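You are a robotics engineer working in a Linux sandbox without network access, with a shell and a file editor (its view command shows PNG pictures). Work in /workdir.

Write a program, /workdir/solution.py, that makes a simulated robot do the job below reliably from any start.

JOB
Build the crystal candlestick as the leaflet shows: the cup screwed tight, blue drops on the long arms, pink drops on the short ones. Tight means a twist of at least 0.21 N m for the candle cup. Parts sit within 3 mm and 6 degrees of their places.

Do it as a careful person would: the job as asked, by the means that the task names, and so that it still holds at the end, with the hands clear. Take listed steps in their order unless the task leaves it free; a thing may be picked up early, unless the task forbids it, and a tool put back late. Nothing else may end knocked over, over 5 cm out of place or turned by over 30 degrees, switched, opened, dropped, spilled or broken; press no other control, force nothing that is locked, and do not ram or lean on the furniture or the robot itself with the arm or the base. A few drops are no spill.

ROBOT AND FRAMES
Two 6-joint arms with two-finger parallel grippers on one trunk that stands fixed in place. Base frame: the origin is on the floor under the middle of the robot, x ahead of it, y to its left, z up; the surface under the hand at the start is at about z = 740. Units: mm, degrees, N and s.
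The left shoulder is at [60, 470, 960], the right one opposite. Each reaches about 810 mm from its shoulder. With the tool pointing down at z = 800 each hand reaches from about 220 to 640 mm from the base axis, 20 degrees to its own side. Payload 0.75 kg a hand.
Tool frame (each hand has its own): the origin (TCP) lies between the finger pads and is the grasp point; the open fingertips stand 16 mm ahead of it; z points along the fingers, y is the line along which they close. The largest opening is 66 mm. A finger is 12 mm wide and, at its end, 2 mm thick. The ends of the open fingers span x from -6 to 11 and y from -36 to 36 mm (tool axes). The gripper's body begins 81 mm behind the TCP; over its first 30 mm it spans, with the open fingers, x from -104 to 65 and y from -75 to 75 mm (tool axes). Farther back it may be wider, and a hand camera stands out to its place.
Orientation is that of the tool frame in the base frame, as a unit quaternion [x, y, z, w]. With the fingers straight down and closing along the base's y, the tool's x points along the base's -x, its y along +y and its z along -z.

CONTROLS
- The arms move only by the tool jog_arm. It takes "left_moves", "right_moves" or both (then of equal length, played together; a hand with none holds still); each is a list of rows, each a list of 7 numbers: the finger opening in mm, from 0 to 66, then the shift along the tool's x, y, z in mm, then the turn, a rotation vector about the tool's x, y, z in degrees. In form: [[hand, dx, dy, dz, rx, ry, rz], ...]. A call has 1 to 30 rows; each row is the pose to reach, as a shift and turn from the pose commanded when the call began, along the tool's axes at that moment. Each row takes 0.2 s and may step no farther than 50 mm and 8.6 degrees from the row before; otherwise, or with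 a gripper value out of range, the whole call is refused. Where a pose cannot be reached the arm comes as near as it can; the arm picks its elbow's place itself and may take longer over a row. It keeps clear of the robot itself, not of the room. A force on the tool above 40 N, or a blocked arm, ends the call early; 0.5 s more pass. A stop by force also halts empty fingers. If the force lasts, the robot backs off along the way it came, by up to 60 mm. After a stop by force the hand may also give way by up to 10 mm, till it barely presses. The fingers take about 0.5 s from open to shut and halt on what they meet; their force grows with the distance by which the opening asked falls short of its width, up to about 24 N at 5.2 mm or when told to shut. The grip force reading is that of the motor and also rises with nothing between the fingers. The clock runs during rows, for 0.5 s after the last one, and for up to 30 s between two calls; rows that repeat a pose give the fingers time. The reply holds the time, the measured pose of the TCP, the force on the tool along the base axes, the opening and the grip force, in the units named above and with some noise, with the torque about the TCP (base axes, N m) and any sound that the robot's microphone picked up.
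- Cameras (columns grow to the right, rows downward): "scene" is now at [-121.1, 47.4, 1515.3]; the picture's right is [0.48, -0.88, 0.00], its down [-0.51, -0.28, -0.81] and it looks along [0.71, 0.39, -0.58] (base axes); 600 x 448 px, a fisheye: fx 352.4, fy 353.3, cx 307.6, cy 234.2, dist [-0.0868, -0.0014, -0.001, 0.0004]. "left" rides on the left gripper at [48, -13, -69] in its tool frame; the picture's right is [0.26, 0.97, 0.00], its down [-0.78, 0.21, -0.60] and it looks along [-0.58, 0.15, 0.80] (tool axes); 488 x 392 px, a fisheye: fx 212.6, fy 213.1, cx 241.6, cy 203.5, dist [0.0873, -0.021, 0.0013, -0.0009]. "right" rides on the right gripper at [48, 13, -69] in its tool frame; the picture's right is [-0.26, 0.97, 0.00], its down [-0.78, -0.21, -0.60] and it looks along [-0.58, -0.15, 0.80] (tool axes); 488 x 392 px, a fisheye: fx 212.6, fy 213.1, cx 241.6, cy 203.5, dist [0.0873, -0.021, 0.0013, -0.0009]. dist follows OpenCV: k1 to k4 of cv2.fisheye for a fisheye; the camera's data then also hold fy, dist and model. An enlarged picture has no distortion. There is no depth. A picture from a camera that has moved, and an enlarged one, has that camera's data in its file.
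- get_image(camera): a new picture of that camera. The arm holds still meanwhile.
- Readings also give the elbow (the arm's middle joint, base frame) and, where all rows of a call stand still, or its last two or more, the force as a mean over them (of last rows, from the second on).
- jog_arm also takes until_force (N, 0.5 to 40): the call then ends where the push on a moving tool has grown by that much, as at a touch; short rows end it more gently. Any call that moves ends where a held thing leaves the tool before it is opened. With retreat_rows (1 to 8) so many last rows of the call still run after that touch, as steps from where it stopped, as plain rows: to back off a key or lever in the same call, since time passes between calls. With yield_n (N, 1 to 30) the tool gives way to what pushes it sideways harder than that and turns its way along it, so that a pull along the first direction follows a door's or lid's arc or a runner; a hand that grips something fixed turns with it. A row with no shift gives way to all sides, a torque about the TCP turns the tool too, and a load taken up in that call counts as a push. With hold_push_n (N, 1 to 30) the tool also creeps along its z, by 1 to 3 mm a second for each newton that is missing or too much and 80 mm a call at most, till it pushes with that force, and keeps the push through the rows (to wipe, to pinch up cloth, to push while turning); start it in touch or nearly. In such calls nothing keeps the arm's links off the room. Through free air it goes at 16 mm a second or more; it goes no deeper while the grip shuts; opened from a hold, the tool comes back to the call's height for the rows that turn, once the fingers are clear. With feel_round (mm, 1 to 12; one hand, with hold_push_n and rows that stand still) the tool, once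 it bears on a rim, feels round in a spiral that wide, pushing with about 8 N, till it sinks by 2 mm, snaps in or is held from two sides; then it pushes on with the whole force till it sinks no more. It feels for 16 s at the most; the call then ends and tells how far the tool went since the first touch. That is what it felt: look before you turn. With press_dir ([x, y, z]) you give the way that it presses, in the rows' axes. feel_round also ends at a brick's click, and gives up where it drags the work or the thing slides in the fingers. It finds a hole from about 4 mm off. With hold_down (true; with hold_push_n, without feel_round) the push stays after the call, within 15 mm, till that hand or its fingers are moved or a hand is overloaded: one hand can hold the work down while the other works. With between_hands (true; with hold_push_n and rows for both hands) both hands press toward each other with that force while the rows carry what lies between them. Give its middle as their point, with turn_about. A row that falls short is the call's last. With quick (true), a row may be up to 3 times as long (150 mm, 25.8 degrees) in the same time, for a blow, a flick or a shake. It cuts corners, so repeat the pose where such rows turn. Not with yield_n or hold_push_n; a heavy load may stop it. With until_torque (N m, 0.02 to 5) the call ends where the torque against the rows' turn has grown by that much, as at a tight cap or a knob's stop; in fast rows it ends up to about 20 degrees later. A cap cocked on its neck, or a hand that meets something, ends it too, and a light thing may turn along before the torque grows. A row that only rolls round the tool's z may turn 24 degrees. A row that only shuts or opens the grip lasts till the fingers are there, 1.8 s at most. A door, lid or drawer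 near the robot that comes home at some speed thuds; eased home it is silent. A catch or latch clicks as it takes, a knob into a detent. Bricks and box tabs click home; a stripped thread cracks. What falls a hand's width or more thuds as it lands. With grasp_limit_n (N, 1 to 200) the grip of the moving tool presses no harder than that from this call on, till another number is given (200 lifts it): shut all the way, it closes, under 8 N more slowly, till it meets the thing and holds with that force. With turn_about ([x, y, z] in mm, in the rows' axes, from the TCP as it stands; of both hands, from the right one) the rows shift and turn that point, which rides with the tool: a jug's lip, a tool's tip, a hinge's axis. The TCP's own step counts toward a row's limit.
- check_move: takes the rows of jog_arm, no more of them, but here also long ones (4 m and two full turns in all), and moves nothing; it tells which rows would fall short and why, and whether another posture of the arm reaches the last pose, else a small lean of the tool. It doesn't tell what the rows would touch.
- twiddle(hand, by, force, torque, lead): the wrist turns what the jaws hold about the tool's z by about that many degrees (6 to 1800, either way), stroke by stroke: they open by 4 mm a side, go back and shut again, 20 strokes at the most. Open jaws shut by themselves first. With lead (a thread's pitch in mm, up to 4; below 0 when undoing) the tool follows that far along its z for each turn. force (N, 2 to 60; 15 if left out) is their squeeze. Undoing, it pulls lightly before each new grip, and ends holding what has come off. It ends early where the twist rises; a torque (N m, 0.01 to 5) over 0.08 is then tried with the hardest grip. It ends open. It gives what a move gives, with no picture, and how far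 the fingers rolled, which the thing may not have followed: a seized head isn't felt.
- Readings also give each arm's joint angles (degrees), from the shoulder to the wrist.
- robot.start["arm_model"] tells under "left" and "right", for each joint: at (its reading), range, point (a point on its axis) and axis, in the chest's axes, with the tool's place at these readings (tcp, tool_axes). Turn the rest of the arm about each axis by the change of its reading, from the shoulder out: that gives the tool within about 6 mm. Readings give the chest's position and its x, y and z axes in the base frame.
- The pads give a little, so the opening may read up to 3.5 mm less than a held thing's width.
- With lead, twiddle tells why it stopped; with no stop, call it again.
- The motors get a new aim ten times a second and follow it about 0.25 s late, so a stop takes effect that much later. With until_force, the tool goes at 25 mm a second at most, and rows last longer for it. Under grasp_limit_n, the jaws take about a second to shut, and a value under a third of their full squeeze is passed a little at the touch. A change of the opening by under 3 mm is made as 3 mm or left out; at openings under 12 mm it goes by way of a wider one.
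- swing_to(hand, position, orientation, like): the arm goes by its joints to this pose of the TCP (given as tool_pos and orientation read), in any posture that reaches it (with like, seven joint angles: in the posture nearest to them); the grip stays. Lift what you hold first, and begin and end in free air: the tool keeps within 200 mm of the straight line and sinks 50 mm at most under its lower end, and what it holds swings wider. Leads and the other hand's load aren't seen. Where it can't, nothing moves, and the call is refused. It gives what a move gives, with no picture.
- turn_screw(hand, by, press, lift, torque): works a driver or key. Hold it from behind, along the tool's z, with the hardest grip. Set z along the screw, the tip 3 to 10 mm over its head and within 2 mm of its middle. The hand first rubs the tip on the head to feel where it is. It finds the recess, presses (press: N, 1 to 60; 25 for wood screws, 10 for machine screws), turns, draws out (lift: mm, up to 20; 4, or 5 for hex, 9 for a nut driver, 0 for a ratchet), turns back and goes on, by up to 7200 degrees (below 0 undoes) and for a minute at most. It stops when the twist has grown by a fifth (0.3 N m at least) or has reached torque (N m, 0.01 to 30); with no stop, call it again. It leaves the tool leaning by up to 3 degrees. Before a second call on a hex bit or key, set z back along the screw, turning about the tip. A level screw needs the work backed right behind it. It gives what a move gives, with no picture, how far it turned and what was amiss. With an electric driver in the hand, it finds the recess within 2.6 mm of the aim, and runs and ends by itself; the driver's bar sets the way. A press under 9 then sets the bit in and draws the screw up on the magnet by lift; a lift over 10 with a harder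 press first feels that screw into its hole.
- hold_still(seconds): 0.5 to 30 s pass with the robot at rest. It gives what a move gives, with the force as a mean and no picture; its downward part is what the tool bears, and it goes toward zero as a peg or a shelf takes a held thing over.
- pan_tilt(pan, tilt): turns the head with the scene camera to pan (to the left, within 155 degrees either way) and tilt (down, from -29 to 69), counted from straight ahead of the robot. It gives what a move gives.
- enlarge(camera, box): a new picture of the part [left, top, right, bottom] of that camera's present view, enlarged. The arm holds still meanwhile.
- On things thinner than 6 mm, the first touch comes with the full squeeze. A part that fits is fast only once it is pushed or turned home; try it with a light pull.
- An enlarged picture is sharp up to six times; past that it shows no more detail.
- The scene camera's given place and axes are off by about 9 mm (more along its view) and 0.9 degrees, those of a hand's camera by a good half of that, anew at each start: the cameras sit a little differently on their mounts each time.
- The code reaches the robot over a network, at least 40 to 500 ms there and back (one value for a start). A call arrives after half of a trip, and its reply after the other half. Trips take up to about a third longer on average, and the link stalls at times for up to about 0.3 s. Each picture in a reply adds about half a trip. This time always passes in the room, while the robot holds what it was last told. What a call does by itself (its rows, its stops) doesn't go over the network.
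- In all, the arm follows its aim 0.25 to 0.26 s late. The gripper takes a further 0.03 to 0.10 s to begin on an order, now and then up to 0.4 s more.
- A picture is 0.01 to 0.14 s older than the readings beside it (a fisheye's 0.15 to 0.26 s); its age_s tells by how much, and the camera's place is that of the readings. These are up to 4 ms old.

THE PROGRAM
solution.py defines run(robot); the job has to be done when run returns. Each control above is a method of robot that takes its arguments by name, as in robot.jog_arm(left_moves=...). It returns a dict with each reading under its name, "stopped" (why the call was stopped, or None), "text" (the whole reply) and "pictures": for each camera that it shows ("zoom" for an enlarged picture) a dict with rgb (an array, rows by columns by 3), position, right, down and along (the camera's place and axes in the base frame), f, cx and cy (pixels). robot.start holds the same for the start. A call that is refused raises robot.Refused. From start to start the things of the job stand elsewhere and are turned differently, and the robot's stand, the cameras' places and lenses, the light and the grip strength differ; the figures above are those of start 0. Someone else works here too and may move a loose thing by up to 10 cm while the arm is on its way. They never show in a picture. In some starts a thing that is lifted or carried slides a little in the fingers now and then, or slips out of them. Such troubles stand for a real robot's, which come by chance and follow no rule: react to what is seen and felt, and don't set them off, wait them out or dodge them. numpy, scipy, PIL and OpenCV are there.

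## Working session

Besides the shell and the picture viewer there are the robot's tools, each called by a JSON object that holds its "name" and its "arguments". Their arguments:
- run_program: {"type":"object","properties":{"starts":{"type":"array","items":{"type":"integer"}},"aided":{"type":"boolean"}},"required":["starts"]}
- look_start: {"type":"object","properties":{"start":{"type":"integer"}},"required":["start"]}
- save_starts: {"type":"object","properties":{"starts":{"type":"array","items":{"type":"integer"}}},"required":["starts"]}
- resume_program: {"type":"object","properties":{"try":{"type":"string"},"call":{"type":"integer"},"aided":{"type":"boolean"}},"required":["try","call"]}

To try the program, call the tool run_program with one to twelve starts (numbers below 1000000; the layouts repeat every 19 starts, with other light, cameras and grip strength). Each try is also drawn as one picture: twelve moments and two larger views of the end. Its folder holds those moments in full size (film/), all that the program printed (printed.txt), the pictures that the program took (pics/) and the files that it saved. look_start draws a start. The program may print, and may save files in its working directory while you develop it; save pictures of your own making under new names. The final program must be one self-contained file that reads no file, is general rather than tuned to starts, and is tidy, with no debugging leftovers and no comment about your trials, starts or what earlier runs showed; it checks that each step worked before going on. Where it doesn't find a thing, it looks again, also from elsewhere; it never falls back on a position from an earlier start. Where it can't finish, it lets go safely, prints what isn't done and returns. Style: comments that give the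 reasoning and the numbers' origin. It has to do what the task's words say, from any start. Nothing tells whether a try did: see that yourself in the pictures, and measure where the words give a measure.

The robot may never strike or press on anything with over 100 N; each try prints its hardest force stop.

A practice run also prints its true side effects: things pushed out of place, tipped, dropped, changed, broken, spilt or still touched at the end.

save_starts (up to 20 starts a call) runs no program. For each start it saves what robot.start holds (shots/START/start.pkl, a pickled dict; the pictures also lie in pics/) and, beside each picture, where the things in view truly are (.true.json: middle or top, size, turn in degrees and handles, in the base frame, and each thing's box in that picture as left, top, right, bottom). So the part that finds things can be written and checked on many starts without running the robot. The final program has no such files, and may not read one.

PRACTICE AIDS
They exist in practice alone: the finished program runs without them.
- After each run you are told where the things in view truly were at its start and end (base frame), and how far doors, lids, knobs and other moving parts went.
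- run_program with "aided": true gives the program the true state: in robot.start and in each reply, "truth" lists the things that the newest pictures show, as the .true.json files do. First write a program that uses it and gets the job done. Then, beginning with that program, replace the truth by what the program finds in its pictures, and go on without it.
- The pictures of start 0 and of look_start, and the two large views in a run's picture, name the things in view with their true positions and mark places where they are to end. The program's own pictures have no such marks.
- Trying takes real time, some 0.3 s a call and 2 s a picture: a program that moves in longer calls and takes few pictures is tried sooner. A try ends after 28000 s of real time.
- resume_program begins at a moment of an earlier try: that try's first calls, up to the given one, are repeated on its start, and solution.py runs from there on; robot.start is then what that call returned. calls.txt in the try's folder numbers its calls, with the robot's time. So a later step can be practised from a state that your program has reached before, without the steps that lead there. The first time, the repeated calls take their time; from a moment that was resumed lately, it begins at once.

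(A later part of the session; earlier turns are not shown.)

```bash
cd /workdir && cat src/i_job.py
```

```text
# ---------------------------------------------------------------- the leaflet's steps

# Heights over the table of a part's underside: where it first meets the candlestick, and where
# it comes to sit. The cup stops on its thread's first turn, 4 mm over the crown's hub.
CUP_SEAT = CROWN_SEAT + HUB_HEIGHT
MEETS = {'round bead': STEM_TOP, 'long bead': STEM_TOP, 'crown': STEM_TOP, 'cup': STEM_TOP,
         'candle': CUP_SEAT + 31}
SEAT = {'round bead': COLLAR_TOP, 'long bead': COLLAR_TOP + 42, 'crown': CROWN_SEAT,
        'cup': CUP_SEAT + 4, 'candle': CUP_SEAT + 14}
STEM_END = lathe([(8, 110), (8, STEM_TOP)], 4)
PITCH = 1.0
BEFORE_HOOK = 30, 20      # where a ring starts for its hook: this far beyond it and this high
TIGHT = 0.26        # N m: the 0.21 asked for, and the doubt of the wrist's measure on top


def on_hook(colour, hook, beyond=-8.0, height=-4.5, flip=0.0):
    """A drop's pose in the crown's frame, its ring's centre that far beyond the arm's end and that
    high. Left out, they give the middle of the notch, where the ring rests on the arm."""
    outward = hook * 45 * DEG
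    return upright((ARM_LENGTH[colour] + beyond) * level(outward)
                   + (height + RING_RADIUS - DROP_HEIGHT[colour]) * Z, outward + flip)


def hanging_cost(hand, colour, crown, hook, flip, grip, points):
    """The cost of bringing a drop to this hook with this grip, and of leaving it there."""
    seated, before = (crown.pose @ on_hook(colour, hook, *where, flip) for where in ((-8, -4), BEFORE_HOOK))
    if PLATFORM.distance(before[:3, 3]) < 25:
        return np.inf
    return pose_cost(hand, [seated @ grip, before @ grip, backed(seated @ grip, 45)], points,
                     opening_for(colour))


class Job(Bench):

    def __init__(self, robot):
        super().__init__(robot)
        self.tightened = 0.0

    def place_foot(self):
        foot = self.part('foot')
        if foot.missing:
            raise Setback('the foot is nowhere to be seen')
        self.site, in_way = building_site(self.world, self.table)
        for thing in in_way:
            self.set_aside(thing)
        if level_distance(self.site, foot.place) > 5:
            goals = turned(self.site)
            hand = self.fetch(foot, goals, 15)
            if not hand:
                raise Setback('the foot is out of reach')
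            self.set_down(hand, goals)

    def foot_placed(self):
        return self.site is not None and (self.part('long bead').built_in or
                                          level_distance(self.part('foot').place, self.site) < 25)

    def sight_candlestick(self, hand, turned=False):
        """Finds it by the crown once that is on."""
        foot, crown = self.part('foot'), self.part('crown')
        foot.loosen(LEFT_ALONE)
        if not crown.built_in:
            return self.sight(hand, foot)
        picture = hand.picture_of(crown, margin=5 + 20 * turned)
        # Even with long and short arms mixed up, over half of the crown's outline fits.
        if not turned and self.world.fit(picture, crown, 0.8):
            return
        poses = [upright(foot.place, foot.yaw + angle * DEG) for angle in range(-45, 45, 10)]
        _, pose = self.world.best_fit(picture, crown, poses, LET_GO + LEFT_ALONE, 0.6, foot)
        if pose is None:
            raise Setback('the candlestick is not where it was')
        # Quarter turns leave the crown alike; the drops that hang on it tell them apart.
        drops = [thing for thing in self.world.things if thing.parent is crown]
        merits = {}
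        for yaw in heading(pose[:, 0]) + np.arange(4) * 90 * DEG:
            expected = np.cos(yaw - heading(poses[4][:, 0]))
            foot.put(upright(on_table(pose)[:3, 3], yaw), LET_GO)
            merits[yaw] = 0.2 * expected + sum(self.world.colour_share(picture, d) for d in drops)
        DBG.say('   quarters', np.array(list(merits.values())), 'off by', wrapped(max(merits, key=merits.get) - heading(poses[4][:, 0])) / DEG - 5)  #D
        foot.put(upright(foot.place, max(merits, key=merits.get)), LET_GO)
        self.world.fit(picture, crown)

    def mount(self, kind):
        """Puts a bead, the crown, the cup or the candle onto the candlestick from above."""
        thing, foot = self.part(kind), self.part('foot')
        top, seat = MEETS[kind], SEAT[kind]
        # The stem's end would reach the gripper's body before the round bead is quite down.
        lowest = seat + 16 * (kind == 'round bead')
        goals = turned(foot.place + lowest * Z, 90 if kind == 'crown' else 15, foot.yaw)
        hand = self.fetch(thing, goals, top + 30 - lowest)
        if not hand:
            return self.set_aside(thing)    # to where it can be taken better next time
        DBG.step('bring', thing.kind)  #D
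        _, goal = best_setting(hand, kind, inverse(thing.own), goals, top + 30 - lowest)
        yaw = heading(goal[:, 0]) - foot.yaw

        def tool(height, shift=0.0):
            return upright(foot.place + height * Z + shift, foot.yaw + yaw) @ inverse(thing.own)

        for attempt in range(5):
            # After two misses the aim itself is in doubt, so it is then tried round about.
            self.aim_at_stem(hand, tool, top, 1.6 * (attempt > 1) * level(attempt * 120 * DEG))
            if self.lower(hand, top, lowest):
                break
            hand.move(shifted(hand.tool, (top + 15 + TABLE - thing.place[2]) * Z), 0.3, learn=False)
        else:
            raise Setback(f'the {kind} does not go into its place')
        self.let_go(hand, upright(seat * Z, thing.yaw - foot.yaw),
                    spread(0.3, [0.3, 0.3, 1.5]), foot)
        hand.move(shifted(hand.tool, (top + 35 - lowest) * Z))
        self.sight_candlestick(hand)
        self.confirm(hand, thing)

    def aim_at_stem(self, hand, tool, top, shift):
        """Looks at the stem past the part, from two heights, and ends 6 mm over it."""
        thing, foot, crown = hand.held, self.part('foot'), self.part('crown')
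        aside = -level(heading(tool(top)[:, 0]))
        self.reach(hand, tool(top + 30, 30 * aside))
        self.check_hold(hand)
        self.sight_candlestick(hand)
        hand.move(tool(top + 12, 20 * aside))
        hand.look(*((crown,) if crown.built_in else (foot, STEM_END)))
        hand.look(thing)
        hand.move(tool(top + 6, shift), 0.3)
        hand.look(crown if crown.built_in else foot)
        hand.settle(tool(top + 6, shift), 0.7)
        DBG.mark(self, 'over ' + thing.kind)  #D

    def lower(self, hand, top, lowest):
        """Straight down in stages; False if the part stays up."""
        thing, foot = hand.held, self.part('foot')
        start = shifted(hand.tool_at(hand.wanted), (TABLE - thing.place[2]) * Z)
        for height in sorted({max(lowest, top - 7), max(lowest, top - 20), lowest}, reverse=True):
            hand.move(shifted(start, height * Z), 0.12 if height > top - 25 else 0.3, learn=False)
            last = height == lowest and thing.kind != 'round bead'
            if last or thing.place[2] > TABLE + height + 3:
                hand.press(3, 4)
            DBG.say('   down to', height, 'is at', thing.place - foot.place, hand.reply[hand.name + '_contact_force'], DBG.rel(self, thing))  #D
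            if thing.place[2] > TABLE + height + (1.8 if thing.kind == 'cup' else 4):
                return False
        return True

    def grip_cup(self, roll):
        """Grips the cup from straight above, with the wrist wound to this angle."""
        cup = self.part('cup')

        def tool(hand, rise, roll):
            q = hand.joints_to(upright(cup.place + rise * Z) @ grip_pose('cup', 0, 0))
            return hand.tool_at(np.r_[q[:5], MIRROR[hand.name] * roll])

        hand = self.nearer_hand(cup.place)
        if np.linalg.norm(hand.tool[:3, 3] - cup.place) > 45:
            hand.grip = opening_for('cup')
            self.reach(hand, tool(hand, 55, 0))
            self.sight_candlestick(hand)
            hand.move(tool(hand, 0, 0))
        hand.roll(roll - MIRROR[hand.name] * hand.wanted[5], 22 * DEG)
        self.sight_candlestick(hand)
        hand.move(tool(hand, 0, roll), 0.3)
        hand.settle(tool(hand, 0, roll), 0.8)
        hand.fingers(0)
        if not hand.grips('cup'):
            raise Setback(f'the fingers shut to {hand.opening:.0f} mm on the cup')
        return hand

    def leave_cup(self, hand):
        hand.fingers(opening_for('cup'))
        hand.move(backed(hand.tool, 55), learn=False)

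    def screw_cup(self):
        """Runs the cup down in long strokes, then tightens it in small steps.

        By its own weight the foot holds only some 0.13 N m, so the hand bears down on it as it
        turns: with 3 to 6 N, since from about 9 N the fingers slide down the cup.
        """
        cup, foot = self.part('cup'), self.part('foot')
        for _ in range(9):
            hand = self.grip_cup(-150 * DEG)
            hand.press(2)
            seated = hand.roll(300 * DEG, 6 * DEG, until_torque=0.1)['stopped']
            DBG.say('   stroke', hand.q[5] / DEG, DBG.rel(self, cup))  #D
            cup.base = upright(max(CUP_SEAT, cup.base[2, 3] - PITCH * 300 / 360) * Z)
            if seated:
                break
            hand.fingers(opening_for('cup'))
        self.leave_cup(hand)
        cup.base = upright(CUP_SEAT * Z)
        DBG.mark(self, 'seated')  #D
        for attempt in range(6):
            hand = self.grip_cup(-60 * DEG)
            hand.press(3.5 + 0.6 * attempt)
            most = 0.0
            for _ in range(12):
                hand.roll(3 * DEG, 1.5 * DEG)
                twist = hand.twist()
                most = max(most, twist)
                if most >= TIGHT or twist < most - 0.08:
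                    break
            DBG.say('   tightened', most, DBG.rel(self, cup))  #D
            self.leave_cup(hand)
            if most >= TIGHT:
                self.tightened = most
                return
        raise Setback('the cup does not get tight')

    def turn_candlestick(self, angle):
        """By the cup and clockwise, which can only tighten it. With most of the weight taken up,
        the foot turns more easily than the cup does between the fingers."""
        DBG.step('turn by', angle / DEG)  #D
        foot, hand = self.part('foot'), self.grip_cup(-angle / 2)
        before = hand.q[5]
        hand.press(-4)
        DBG.say('   lifted', DBG.rel(self, foot))  #D
        hand.roll(angle + 2 * DEG, 3 * DEG)
        DBG.say('   turned', DBG.rel(self, foot), hand.twist())  #D
        foot.put(upright(foot.place, foot.yaw - abs(hand.q[5] - before)), LET_GO)
        hand.press(1)
        self.leave_cup(hand)
        self.sight_candlestick(hand, turned=True)

    def way_to_hang(self, drop, hooks):
        """The best (cost, hand, grip, hook, flip) to bring this drop to one of the hooks."""
        crown, points, best = self.part('crown'), self.world.obstacles([drop]), (np.inf,)
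        for cost, hand, yaw, tilt in ways_to_take(self.hands, drop):
            grip = grip_pose(drop.kind, yaw, tilt)
            for hook, flip in itertools.product(hooks, (0, np.pi)):
                total = cost + hanging_cost(hand, drop.kind, crown, hook, flip, grip, points)
                if total < best[0]:
                    best = total, hand, grip, hook, flip
        return best

    def choose_hook(self, drop):
        """First turns a free hook toward the hand, if none is within its easy reach."""
        foot = self.part('foot')
        taken = [round(heading(other.own[:3, 3]) / (45 * DEG)) % 8
                 for other in self.world.all(drop.kind) if other.built_in]
        hooks = [hook for hook in range(drop.kind == 'pink', 8, 2) if hook not in taken]
        if self.way_to_hang(drop, hooks)[0] > 3:
            stood, costs = foot.base, {}
            for angle in np.arange(0, 290, 15) * DEG:
                foot.base = nudged(stood, np.r_[0, 0, 0, -angle * Z])
                costs[angle] = self.way_to_hang(drop, hooks)[0] + angle / 2 + (angle > 0)
            foot.base = stood
            if min(costs, key=costs.get):
                self.turn_candlestick(min(costs, key=costs.get))
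        cost, *way = self.way_to_hang(drop, hooks)
        if np.isinf(cost):
            raise Setback(f'no hook is within reach for the {drop.name}')
        DBG.mark(self, 'drop cost %.1f hook %d' % (cost, way[2]))  #D
        return way

    def hang(self, colour):
        """Hangs the nearest drop of this colour."""
        crown = self.part('crown')
        drops = [drop for drop in self.world.all(colour) if not (drop.built_in or drop.missing)]
        if not drops:
            raise Setback(f'no {colour} drop is to be seen')
        drop = min(drops, key=lambda drop: drop.place[0])
        hand, grip, hook, flip = self.choose_hook(drop)
        self.take(hand, drop, grip)
        hand.move(shifted(hand.tool, 32 * drop.pose[:3, 2]), 0.25)
        seat = on_hook(colour, hook, flip=flip)

        def tool(beyond, height):
            return crown.pose @ on_hook(colour, hook, beyond, height, flip) @ inverse(drop.own)

        def off_seat(point):
            """How far this point of the drop lies outward, sideways and up from its seat."""
            off = carry(drop.pose, point) - carry(crown.pose @ seat, point)
            return off @ crown.pose[:3, :3] @ turn(hook * 45 * DEG * Z)

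        def look_at_hook():
            """Arm and drop in one picture, so that the camera's errors cancel."""
            self.part('foot').loosen(LEFT_ALONE / 4)
            points = carry(inverse(drop.pose) @ crown.pose @ seat, lathe([(20, DROP_HEIGHT[colour])], 4))
            picture = hand.picture_of(drop, np.vstack([HULLS[colour].corners, points]))
            return self.world.fit(picture, crown) and self.world.fit(picture, drop)

        for _ in range(3):
            self.reach(hand, tool(*BEFORE_HOOK))
            self.check_hold(hand)
            self.sight_candlestick(hand)
            if np.isinf(hanging_cost(hand, colour, crown, hook, flip, inverse(drop.own),
                                     self.world.obstacles())):
                raise Setback(f'the {drop.name} has to be taken anew')
            if np.linalg.norm(between(hand.tool, tool(*BEFORE_HOOK)) / spread(10, 6)) > 1:
                continue
            # The ring clears the arm's end post, 8 mm high, with its centre 4 mm up.
            hand.move(tool(10, 4), 0.3)
            look_at_hook()
            hand.settle(tool(10, 4), 1.0)
            DBG.say('   before', DBG.rel(self, drop))  #D
            outside = hand.tool
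            hand.move(tool(-8, 4), 0.12)
            drop.loosen(IN_FINGERS)
            if look_at_hook() and (abs(off_seat(drop.pivot) - 8.5 * Z) < [4.5, 4.5, 5]).all():
                break
            DBG.say('   NOT THREADED', off_seat(drop.pivot), DBG.rel(self, drop))  #D
            hand.move(outside, 0.12)
            hand.move(tool(*BEFORE_HOOK), 0.3)
        else:
            raise Setback(f'the {drop.name} does not go onto its hook')
        for attempt in range(3):
            hand.settle(tool(-8, 3), 0.8, 3)
            DBG.say('   threaded', DBG.rel(self, drop))  #D
            hand.move(tool(-8, -5), 0.1, learn=False)
            DBG.say('   lowered', DBG.rel(self, drop))  #D
            self.let_go(hand, seat, spread([1.5, 1.5, 0.5], 3), crown)
            hand.move(backed(hand.tool, 45), 0.3)
            if not look_at_hook():
                self.confirm(hand, drop)
            off = off_seat(HULLS[colour].centre)
            DBG.say('   released', off, lean_of(drop.pose) / DEG, DBG.rel(self, drop))  #D
            if np.linalg.norm(off) < 2.2 and lean_of(drop.pose) < 5.5 * DEG or attempt == 2:
                return
            self.take(hand, drop, grip)
            hand.move(shifted(hand.tool, 7 * Z), 0.12)
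            self.check_hold(hand)

    def steps(self):
        """For each step: its name, whether it is done, and how it is done."""
        yield 'find the parts', self.table is not None, self.find_all
        yield 'stand the foot within reach', self.foot_placed(), self.place_foot
        for kind in ('round bead', 'long bead', 'crown', 'cup'):
            yield f'put on the {kind}', self.part(kind).built_in, partial(self.mount, kind)
        yield 'screw the cup tight', self.tightened >= TIGHT, self.screw_cup
        for colour, number in itertools.product(DROP_HEIGHT, range(1, 5)):
            hung = sum(drop.built_in for drop in self.world.all(colour))
            yield f'hang {colour} drop {number}', hung >= number, partial(self.hang, colour)
        yield 'put in the candle', self.part('candle').built_in, partial(self.mount, 'candle')
        yield 'take the hands away', all(hand.parked for hand in self.hands), self.overview

    def open_steps(self):
        return [(name, step) for name, done, step in self.steps() if not done]

    def attempt(self, name, action):
        try:
            action()
        except (Setback, self.robot.Refused) as why:
            print(f'Could not {name}: {why}.')
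            DBG.step('SETBACK', name, why)  #D
            return False
        return True

    def build(self):
        """Always takes the first step that is not done, and each five times at the most."""
        tries = Counter()
        while self.open_steps():
            name, step = self.open_steps()[0]
            tries[name] += 1
            if tries[name] > 5:
                break
            DBG.mark(self, name)  #D
            if not self.attempt(name, step):
                if not any(self.attempt('clear the hands', self.recover) for _ in range(3)):
                    break
        DBG.final(self)  #D
        if self.open_steps():
            print('Not done:', ', '.join(name for name, _ in self.open_steps()))
        else:
            print(f'The candlestick is built; the cup took {self.tightened:.2f} N m.')


def run(robot):
    robot = DBG.start(robot)  #D
    Job(robot).build()
```

```bash
cd /workdir && cat src/a_head.py src/b_shapes.py src/c_see.py
```

```text
"""Builds the crystal candlestick of the leaflet.

The arms' readings are off by millimetres and degrees, so nothing is taken on trust: the outlines
of the parts are fitted in enlarged pictures, and one Kalman filter learns from these fits where
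the parts are and how arms and cameras differ from their readings. All lengths are in mm and all
angles in radians, unless multiplied by DEG.
"""
import itertools
from collections import Counter
from functools import partial

import cv2
import numpy as np
from scipy.spatial import ConvexHull
from scipy.spatial.transform import Rotation

DEG = np.pi / 180
TABLE = 740.0
X, Y, Z = np.eye(3)
SIDES = ('left', 'right')


class Setback(Exception):
    """A step did not work out; the message says what was seen or felt."""


# ---------------------------------------------------------------- frames

def turn(vector):
    return cv2.Rodrigues(np.asarray(vector, float))[0]


def frame(place=(0, 0, 0), axes=np.eye(3)):
    pose = np.eye(4)
    pose[:3, :3], pose[:3, 3] = axes, place
    return pose


def inverse(pose):
    return frame(-pose[:3, 3] @ pose[:3, :3], pose[:3, :3].T)


def carry(pose, points):
    return np.asarray(points, float) @ pose[:3, :3].T + pose[:3, 3]


def shifted(pose, shift):
    return frame(pose[:3, 3] + shift, pose[:3, :3])


def nudged(pose, twist):
    """The pose shifted by twist[:3] and turned by twist[3:] about its own origin."""
    return frame(pose[:3, 3] + twist[:3], turn(twist[3:]) @ pose[:3, :3])


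def between(first, second):
    """The twist that nudges the first pose into the second."""
    spin = Rotation.from_matrix(second[:3, :3] @ first[:3, :3].T).as_rotvec()
    return np.r_[second[:3, 3] - first[:3, 3], spin]


def upright(place, yaw=0.0):
    return frame(place, turn(yaw * Z))


def heading(vector):
    return np.arctan2(vector[1], vector[0])


def level(angle):
    return np.array([np.cos(angle), np.sin(angle), 0.0])


def on_table(pose):
    """The pose set straight and onto the table."""
    return upright([pose[0, 3], pose[1, 3], TABLE], heading(pose[:, 0]))


def wrapped(angle, period=2 * np.pi):
    return (angle + period / 2) % period - period / 2


def lean_of(pose):
    return np.arccos(np.clip(pose[2, 2], -1, 1))


def tool_axes(yaw, tilt):
    """Fingers closing level and leaning by tilt toward the heading yaw, the camera behind them."""
    return turn(yaw * Z) @ turn(-tilt * Y) @ np.diag([-1.0, 1.0, -1.0])


def lever(point, axes=np.eye(3)):
    """Maps a twist about this point, along these axes, to the same twist about the origin."""
    matrix = np.zeros((6, 6))
    matrix[:3, :3] = matrix[3:, 3:] = axes
    matrix[:3, 3:] = np.cross(point, axes.T).T
    return matrix


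def spread(shift, spin):
    """Standard deviations of a twist from mm and degrees, one or three of each."""
    return np.r_[np.ones(3) * shift, np.ones(3) * spin * DEG]


# ---------------------------------------------------------------- arm geometry

# From robot.start["arm_model"]: shoulder to elbow to wrist to TCP. The elbow sits 60 mm off the
# upper arm's line, which bends the zero of two joints by 11.2 degrees.
UPPER_ARM, FOREARM, HAND, ELBOW_BEND = 305.9, 300.0, 199.7, 11.22 * DEG
SHOULDER = {'left': np.array([60.0, 470.0, 960.0]), 'right': np.array([60.0, -470.0, 960.0])}
MIRROR = {'left': -1, 'right': 1}
# The joints' ranges less a margin. The wrist stays bent, because its two rolls line up at zero.
JOINT_LOW = np.array([-120, -95, 14, -100, 14, -168]) * DEG
JOINT_HIGH = np.array([120, 67, 150, 100, 120, 168]) * DEG


def forward(side, q):
    """The tool's pose, and a point on and the direction of each joint's axis."""
    sign, shoulder = MIRROR[side], SHOULDER[side]
    upper = turn(sign * q[0] * Z) @ turn((q[1] + ELBOW_BEND) * Y)
    elbow = shoulder + UPPER_ARM * upper[:, 2]
    fore = upper @ turn((q[2] - ELBOW_BEND) * Y) @ turn(sign * q[3] * Z)
    wrist = elbow + FOREARM * fore[:, 2]
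    tool = fore @ turn(q[4] * Y) @ turn(sign * q[5] * Z)
    points = np.array([shoulder, shoulder, elbow, wrist, wrist, wrist])
    axes = np.array([sign * Z, upper[:, 1], upper[:, 1], sign * fore[:, 2], fore[:, 1],
                     sign * tool[:, 2]])
    return frame(wrist + HAND * tool[:, 2], tool), points, axes


def joints_for(side, pose):
    """Joint angles, elbow up, for this pose; beyond its reach the elbow comes out straight."""
    sign = MIRROR[side]
    wrist = pose[:3, 3] - HAND * pose[:3, 2] - SHOULDER[side]
    bend = np.arccos(np.clip((wrist @ wrist - UPPER_ARM ** 2 - FOREARM ** 2)
                             / (2 * UPPER_ARM * FOREARM), -1, 1))
    pitch = (np.arctan2(np.hypot(wrist[0], wrist[1]), wrist[2])
             - np.arctan2(FOREARM * np.sin(bend), UPPER_ARM + FOREARM * np.cos(bend)))
    rest = (turn(heading(wrist) * Z) @ turn((pitch + bend) * Y)).T @ pose[:3, :3]
    return np.array([sign * heading(wrist), pitch - ELBOW_BEND, bend + ELBOW_BEND,
                     sign * heading(rest[:, 2]), np.arccos(np.clip(rest[2, 2], -1, 1)),
                     sign * np.arctan2(rest[2, 1], -rest[2, 0])])


def gravity_load(tool, points, axes, payload=0.0):
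    """Rough weight torque on each joint in N m, for links of about 1 kg each."""
    masses = ((1.0, (points[0] + points[2]) / 2, 2), (1.0, (points[2] + points[3]) / 2, 3),
              (1.0, carry(tool, [10, 0, -110]), 6), (payload, tool[:3, 3], 6))
    load = np.zeros(6)
    for mass, centre, count in masses:
        load[:count] -= 0.00981 * mass * np.cross(axes, centre - points)[:count, 2]
    return load


# ---------------------------------------------------------------- shapes
# Measured in enlarged pictures. A part's origin is the middle of its underside.

class Piece:
    """A convex solid of one colour. Its true edges may lie `rough` off, as rounded ones do."""

    def __init__(self, colour, corners, rough=0.05):
        self.colour, self.rough, self.corners = colour, rough, np.asarray(corners, float)
        self.planes = np.unique(ConvexHull(self.corners).equations.round(5), axis=0)
        self.centre = self.corners.mean(0)
        self.radius = np.linalg.norm(self.corners - self.centre, axis=1).max()

    def entry(self, eye, rays):
        """How far along each ray, in ray lengths, it enters the piece; infinite if it misses."""
        rate = rays @ self.planes[:, :3].T + 1e-12
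        meet = -(self.planes[:, :3] @ eye + self.planes[:, 3]) / rate
        enter = np.where(rate < 0, meet, -np.inf).max(1)
        leave = np.where(rate > 0, meet, np.inf).min(1)
        return np.where((enter < leave) & (leave > 0), enter, np.inf)

    def distance(self, points):
        """A lower bound of each point's distance; negative inside."""
        return (points @ self.planes[:, :3].T + self.planes[:, 3]).max(-1)


def lathe(profile, sides=24):
    return np.array([radius * level(2 * np.pi * k / sides) + height * Z
                     for radius, height in profile for k in range(sides)])


def block(xs, ys, zs):
    return np.array(list(itertools.product(xs, ys, zs)), float)


STEM_TOP, KEY_TOP, CROWN_SEAT, COLLAR_TOP = 153.0, 145.0, 130.0, 32.0
HUB_HEIGHT, RING_RADIUS, WIRE = 16.0, 10.0, 1.15
ARM_LENGTH = {'blue': 84.0, 'pink': 62.0}
DROP_HEIGHT = {'blue': 82.0, 'pink': 60.0}
HOLDER_TOP, DROP_PITCH, DROP_FOOTING = 26.0, 46.0, 8.0      # its holes: their spacing and floor


def crown_pieces():
    pieces = [Piece('gold', lathe([(11.5, 0), (11.5, 15.3), (10.8, HUB_HEIGHT)]))]
    for k in range(8):
        end, width = ARM_LENGTH['pink' if k % 2 else 'blue'], (-1.4, 1.4)
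        for xs, zs in (((11, end), (0, 3)), ((end - 3, end), (3, 8)),
                       ((end - 16, end - 13), (3, 7))):
            pieces.append(Piece('gold', block(xs, width, zs) @ turn(k * 45 * DEG * Z).T))
    return pieces


def drop_pieces(colour):
    """The prism, its cap and the ring, which stands in the y-z plane."""
    top = DROP_HEIGHT[colour]
    pieces = [Piece(colour, lathe([(1, 0), (6.8, 10), (6.8, top - 28), (4.2, top - 25.7)], 12),
                    rough=0.25),
              Piece('gold', lathe([(4.2, top - 25.7), (1.7, top - 19.5)], 12))]
    section = lathe([(WIRE, 0)], 8) + (RING_RADIUS - WIRE) * Y
    for k in range(16):
        ends = np.vstack([section @ turn(step * np.pi / 8 * X).T for step in (k, k + 1)])
        pieces.append(Piece('gold', ends + (top - RING_RADIUS) * Z))
    return pieces


SHAPES = {
    'foot': [Piece('dark', block((-50, 50), (-50, 50), (0, 21)), rough=0.8),
             Piece('gold', lathe([(20, 21), (20, 24), (10, COLLAR_TOP)]), rough=0.6),
             Piece('gold', lathe([(4.4, COLLAR_TOP), (4.4, 130)], 16)),
             Piece('gold', block((-3.1, 3.1), (-3.1, 3.1), (130, KEY_TOP))),
             Piece('gold', lathe([(3, KEY_TOP), (3, STEM_TOP - 1), (2.2, STEM_TOP)], 16))],
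    # The beads have 12 and 10 facets; these are their mean radii.
    'round bead': [Piece('purple', lathe([(10.9, 0), (19.6, 6), (23.7, 15), (23.7, 27),
                                          (19.6, 36), (10.9, 42)]), rough=0.3)],
    'long bead': [Piece('teal', lathe([(8.9, 0), (13.8, 8.5), (16.7, 21), (16.7, 35),
                                       (13.8, 47.5), (8.9, 56)]), rough=0.3)],
    'crown': crown_pieces(),
    'cup': [Piece('gold', lathe([(9.5, 0), (9.5, 9.5)])),
            Piece('gold', lathe([(10, 9.5), (14.5, 14.5), (15.1, 31)]), rough=0.2)],
    'candle': [Piece('red', lathe([(10.5, 0), (10.5, 61), (4, 68)]))],
    'blue': drop_pieces('blue'),
    'pink': drop_pieces('pink'),
    'blue holder': [Piece('wood', block((-95, 95), (-22, 22), (0, HOLDER_TOP)))],
    'pink holder': [Piece('wood', block((-95, 95), (-22, 22), (0, HOLDER_TOP)))],
}
HOLES = [frame([(k - 1.5) * DROP_PITCH, 0, DROP_FOOTING]) for k in range(4)]
# The part of a drop's prism that sticks out of its holder.
PRISMS = {colour: Piece(colour, lathe([(6.8, HOLDER_TOP - DROP_FOOTING), (6.8, top - 28),
                                       (4.2, top - 25.7)], 12), rough=0.5)
          for colour, top in DROP_HEIGHT.items()}
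# For each kind: the height at which the pads take it, how far ahead of the TCP that is on the
# pads, and its width there. The crown is taken by its hub, above the arms; a drop by its ring.
GRIPS = {'foot': (100, 4, 8.8), 'round bead': (21, 8, 47), 'long bead': (28, 8, 33),
         'crown': (11, 10, 23), 'cup': (23, 6, 30), 'candle': (48, 5, 21),
         'blue': (DROP_HEIGHT['blue'] - RING_RADIUS, 10, 20),
         'pink': (DROP_HEIGHT['pink'] - RING_RADIUS, 10, 20)}


def surface_points(pieces, spacing=8.0):
    """Points all over a shape, to keep the hand away from."""
    points = []
    for piece in pieces:
        grid = block(*(np.linspace(low, high, int((high - low) / spacing) + 2)
                       for low, high in zip(piece.corners.min(0), piece.corners.max(0))))
        points += [piece.corners, grid[abs(piece.distance(grid)) < 2]]
    points = np.vstack(points)
    return points[np.unique(np.round(points / 6), axis=0, return_index=True)[1]]


SURFACES = {kind: surface_points(pieces) for kind, pieces in SHAPES.items()}
HULLS = {kind: Piece('hull', points) for kind, points in SURFACES.items()}
RADIUS = {kind: np.hypot(points[:, 0], points[:, 1]).max() for kind, points in SURFACES.items()}

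# One finger in the tool frame, y counted outward from its pad: the tapering tip, and the arch
# behind it, which only hides things and bumps into them.
FINGER_TIP = np.vstack([block((-2.4, 7.5), (0, 2), [16]),
                        [[-16.4, 3.9, -25], [12.2, 3.9, -25], [-7.4, 20, -25], [15.9, 19.7, -25]]])
FINGER_ARCH = np.vstack([FINGER_TIP[4:], block((-24, 24), (4, 40), (-50, -81))])
FINGERS = {sign: [Piece('finger', FINGER_TIP * [1, sign, 1]),
                  Piece('finger', FINGER_ARCH * [1, sign, 1])] for sign in (-1, 1)}
# The gripper's body as the manual gives it, and the camera that stands out from it.
HAND_BODY = [Piece('finger', block((-104, 65), (-75, 75), (-81, -111))),
             Piece('finger', block((-104, 75), (-75, 75), (-111, -230))),
             Piece('finger', block((30, 72), (-36, 36), (-60, -111)))]


# The robot's own platform, which juts out toward the table.
PLATFORM = Piece('finger', block((-400, 180), (-700, 700), (600, 838)))


def finger_solids(tool, opening):
    return [(piece, tool @ frame(sign * opening / 2 * Y))
            for sign, pieces in FINGERS.items() for piece in pieces]


# ---------------------------------------------------------------- pictures

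# Hue, half its range (degrees) and the saturation from which a colour counts fully, once the
# picture is divided by the table's colour.
COLOURS = {'gold': (40, 24, 0.5), 'purple': (280, 36, 0.28), 'teal': (190, 24, 0.28),
           'blue': (205, 28, 0.35), 'pink': (344, 22, 0.42), 'red': (2, 17, 0.45)}


def table_colour(rgb):
    """The commonest colour among the brighter pixels, which is the table's."""
    pixels = cv2.resize(rgb, (80, 80), interpolation=cv2.INTER_AREA).reshape(-1, 3) + 1.0
    pixels = pixels[pixels[:, 1] >= np.percentile(pixels[:, 1], 50)]
    tint = pixels / pixels[:, 1:2]
    centre = np.median(tint, axis=0)
    for width in (0.1, 0.05, 0.03):
        weight = np.exp(-0.5 * ((tint - centre) ** 2).sum(1) / width ** 2) + 1e-12
        centre = weight @ tint / weight.sum()
    return centre


def camera_pose(data):
    axes = np.array([data['right'], data['down'], data['along']], float).T
    return frame(data['position'], Rotation.from_matrix(axes).as_matrix())


def fisheye_pixels(data, points):
    """Where points given in the camera's axes lie in its plain picture."""
    off_axis = np.hypot(points[:, 0], points[:, 1]) + 1e-9
    angle = np.arctan2(off_axis, points[:, 2])
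    bent = angle * np.polyval(np.r_[data['dist'][::-1], 1], angle ** 2)
    return ([data['cx'], data['cy']]
            + points[:, :2] * (bent / off_axis)[:, None] * [data['f'], data['fy']])


def sample(image, pixels):
    pixels = np.asarray(pixels, np.float32)
    return cv2.remap(image, pixels[..., 0], pixels[..., 1], cv2.INTER_LINEAR,
                     borderMode=cv2.BORDER_REPLICATE)


class Picture:
    """An enlarged picture, scaled so that the lit table is about 1 in all three colours."""

    def __init__(self, camera, data, white):
        self.camera = camera
        self.focal, self.middle = data['f'], np.array([data['cx'], data['cy']])
        rgb = (data['rgb'] / white).astype(np.float32)
        self.rgb = rgb / max(float(np.percentile(rgb[::4, ::4, 1], 85)), 20.0)
        self.size = np.array(rgb.shape[1::-1])
        self.hsv = cv2.cvtColor(cv2.GaussianBlur(self.rgb, (0, 0), 0.8) + 0.02, cv2.COLOR_RGB2HSV)
        self.cache = {}

    def project(self, points):
        """Pixels of points given in the camera's axes."""
        return self.middle + self.focal * points[..., :2] / np.maximum(points[..., 2:], 1.0)

    def inside(self, pixels, border=4):
        return ((pixels >= border) & (pixels < self.size - border)).all(-1)

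    def mask(self, colour):
        """From 0 to 1, how much each pixel has this colour."""
        if colour not in self.cache:
            hue, saturation, value = cv2.split(self.hsv)
            if colour in COLOURS:
                middle, width, full = COLOURS[colour]
                mask = (np.clip((width - abs(wrapped(hue - middle, 360))) / 8, 0, 1)
                        * np.clip(2 * saturation / full - 1, 0, 1))
            else:
                mask = np.clip((0.62 - value) / 0.25, 0, 1) * np.clip(3 - 5 * saturation, 0, 1)
            self.cache[colour] = mask.astype(np.float32)
        return self.cache[colour]

    def slope(self, colour, blur):
        """The blurred mask's gradient, of length 1 at a clean edge."""
        if (colour, blur) not in self.cache:
            soft = cv2.GaussianBlur(self.mask(colour), (0, 0), blur)
            self.cache[colour, blur] = cv2.merge(
                [cv2.Sobel(soft, -1, dx, 1 - dx, scale=np.hypot(blur, 0.8) * 2.5 / 8)
                 for dx in (1, 0)])
        return self.cache[colour, blur]


class Outline:
    """Points along the visible outline of some solids, all given in the camera's axes."""

    def __init__(self, picture, solids, others, pivot, keep=None):
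        self.picture = picture
        found = [self.trace(piece, pose) for piece, pose in solids]
        self.points, self.normals = (np.vstack([part[k] for part in found]) for k in (0, 1))
        counts = [len(part[0]) for part in found]
        self.colours = np.repeat([piece.colour for piece, _ in solids], counts)
        rough = np.repeat([piece.rough for piece, _ in solids], counts)
        self.blur = np.hypot(0.6, rough * picture.focal / self.points[:, 2])    # pixels
        self.pixels = picture.project(self.points)
        self.select(picture.inside(self.pixels) & (self.points[:, 2] > 20))
        if keep:
            self.select(keep(self.points))
        self.select(~self.hidden(solids + others))
        # How each pixel moves under a twist of the solids about the pivot.
        x, y, z = self.points.T
        by_shift = picture.focal * np.array([[1 / z, 0 * z, -x / z ** 2],
                                             [0 * z, 1 / z, -y / z ** 2]]).transpose(2, 0, 1)
        by_spin = np.cross((self.points - pivot)[:, None], by_shift)
        self.motion = np.concatenate([by_shift, by_spin], axis=2)
        self.across = np.einsum('ni,nij->nj', self.normals, self.motion)

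    def __len__(self):
        return len(self.points)

    def select(self, chosen):
        for name in ('points', 'normals', 'colours', 'blur', 'pixels'):
            setattr(self, name, getattr(self, name)[chosen])

    def trace(self, piece, pose, spacing=4.0):
        """Evenly spaced points round one solid's silhouette, with their outward normals."""
        corners = carry(pose, piece.corners)
        pixels = self.picture.project(corners)
        hull = cv2.convexHull(pixels.astype(np.float32), returnPoints=False)[:, 0]
        ahead = np.roll(hull, -1)
        edges = pixels[ahead] - pixels[hull]
        lengths = np.hypot(*edges.T) + 1e-9
        run = np.r_[0, np.cumsum(lengths)]
        stops = np.arange(spacing / 2, run[-1], max(spacing, run[-1] / 600))
        k = np.searchsorted(run, stops) - 1
        share = ((stops - run[k]) / lengths[k])[:, None]
        first, second = corners[hull[k]], corners[ahead[k]]
        # Even steps in the picture are even steps in the inverse of depth.
        near, far = (1 - share) / np.maximum(first[:, 2:], 1), share / np.maximum(second[:, 2:], 1)
        return (near * first + far * second) / (near + far), edges[k, ::-1] * [1, -1] / lengths[k, None]

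    def hidden(self, solids):
        """Points with something in front of them, or with their own colour just outside."""
        outside = (self.pixels + 2 * self.normals - self.picture.middle) / self.picture.focal
        rays = np.c_[outside, np.ones(len(self))] * self.points[:, 2:]
        ways = rays / np.linalg.norm(rays, axis=1, keepdims=True)
        hidden = np.zeros(len(self), bool)
        for piece, pose in solids:
            centre = carry(pose, piece.centre)
            near = np.flatnonzero(centre @ centre - (ways @ centre) ** 2 < piece.radius ** 2)
            if len(near):
                depth = piece.entry(-pose[:3, 3] @ pose[:3, :3], rays[near] @ pose[:3, :3])
                hidden[near] |= (depth < 1) | (np.isfinite(depth) & (self.colours[near] == piece.colour))
        return hidden

    def search(self, doubt, random):
        """The twist within this covariance that lays the outline best on its colours' borders.

        Random twists are scored on ever sharper masks, each round breeding from the best.
        """
        some = random.permutation(len(self))[:130]
        pixels, normals, colours = self.pixels[some], self.normals[some], self.colours[some]

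        def score(twists, blur):
            moved = pixels + np.einsum('nij,hj->hni', self.motion[some], twists, optimize=True)
            slopes = [(sample(self.picture.slope(colour, blur), moved[:, colours == colour])
                       * normals[colours == colour]).sum(2) for colour in sorted(set(colours))]
            return np.clip(-np.hstack(slopes), -0.3, 0.7).mean(1)

        reach = np.sqrt(np.trace(self.across.T @ self.across @ doubt) / len(self))
        blurs = [blur for blur in (12, 8, 5, 3, 2) if blur < reach / 1.5] + [1.2]
        return self.breed(np.zeros(6), 2 * doubt, doubt, blurs, score, random)

    def settle(self, now, doubt, random, reach=7):
        """The like on edges of any colour, since facets seen at a grazing angle lose theirs."""
        steps, _, fitting = self.profiles(reach)
        fitting = np.sqrt(np.clip(fitting, 0, 0.4)).astype(np.float32)
        rows = np.arange(len(self))

        def score(twists, blur):
            soft = cv2.GaussianBlur(fitting, (13, 1), 2 * blur)
            columns = np.rint(((twists - now) @ self.across.T - steps[0]) * 2).astype(int)
            return 2 * soft[rows, np.clip(columns, 0, len(steps) - 1)].mean(1)

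        first = np.linalg.inv(np.linalg.inv(doubt) + self.across.T @ self.across / len(self))
        return self.breed(now, first, doubt, (1.5, 1.0, 0.7), score, random)

    def breed(self, start, step, doubt, blurs, score, random):
        best, belief = start[None], np.linalg.inv(doubt)
        for blur in blurs:
            twists = np.vstack([best, best[random.integers(len(best), size=900)]
                                + random.standard_normal((900, 6)) @ np.linalg.cholesky(step).T])
            merit = score(twists, blur) - 0.004 * ((twists @ belief) * twists).sum(1)
            best = twists[np.argsort(-merit)[:12]]
            step = np.linalg.inv(belief + self.across.T @ self.across / len(self) * 3 / blur ** 2)
        return best[0]

    def profiles(self, reach):
        """Along each point's normal: the contrast, and the part of it that suits the outline."""
        steps = np.arange(-reach - 2.5, reach + 2.6, 0.5)
        line = self.pixels[:, None] + steps[:, None] * self.normals[:, None]
        sideways = self.normals[:, None, ::-1] * [1, -1]
        shade = sum(sample(self.picture.rgb, line + k * sideways) for k in (-1, 0, 1)) / 3
        own = np.zeros(line.shape[:2])
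        for colour in set(self.colours):
            chosen = self.colours == colour
            own[chosen] = sample(self.picture.mask(colour), line[chosen])
        contrast = np.linalg.norm(shade[:, 3:-7] - shade[:, 7:-3], axis=2)
        return steps[5:-5], contrast, contrast * (0.4 + 0.6 * own[:, :-10]) * (1 - 0.75 * own[:, 10:])

    def edges(self, reach):
        """For each point, how far out the nearest fitting edge lies (pixels) and its strength."""
        steps, contrast, fitting = self.profiles(reach)
        peak = (fitting * np.exp(-0.5 * (steps / reach) ** 2)).argmax(1)
        window = np.clip(peak[:, None] + np.arange(-2, 3), 0, len(steps) - 1)
        weight = np.take_along_axis(contrast, window, 1) ** 3 + 1e-12
        return (weight * steps[window]).sum(1) / weight.sum(1), fitting[np.arange(len(self)), peak]

    def colour_share(self):
        """How much of the band just inside the outline has the right colour."""
        inner = self.pixels[:, None] - self.normals[:, None] * np.array([1.5, 3.0, 8.0])[:, None]
        return sum(sample(self.picture.mask(colour), inner[self.colours == colour]).max(1).sum()
                   for colour in set(self.colours)) / len(self)
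```

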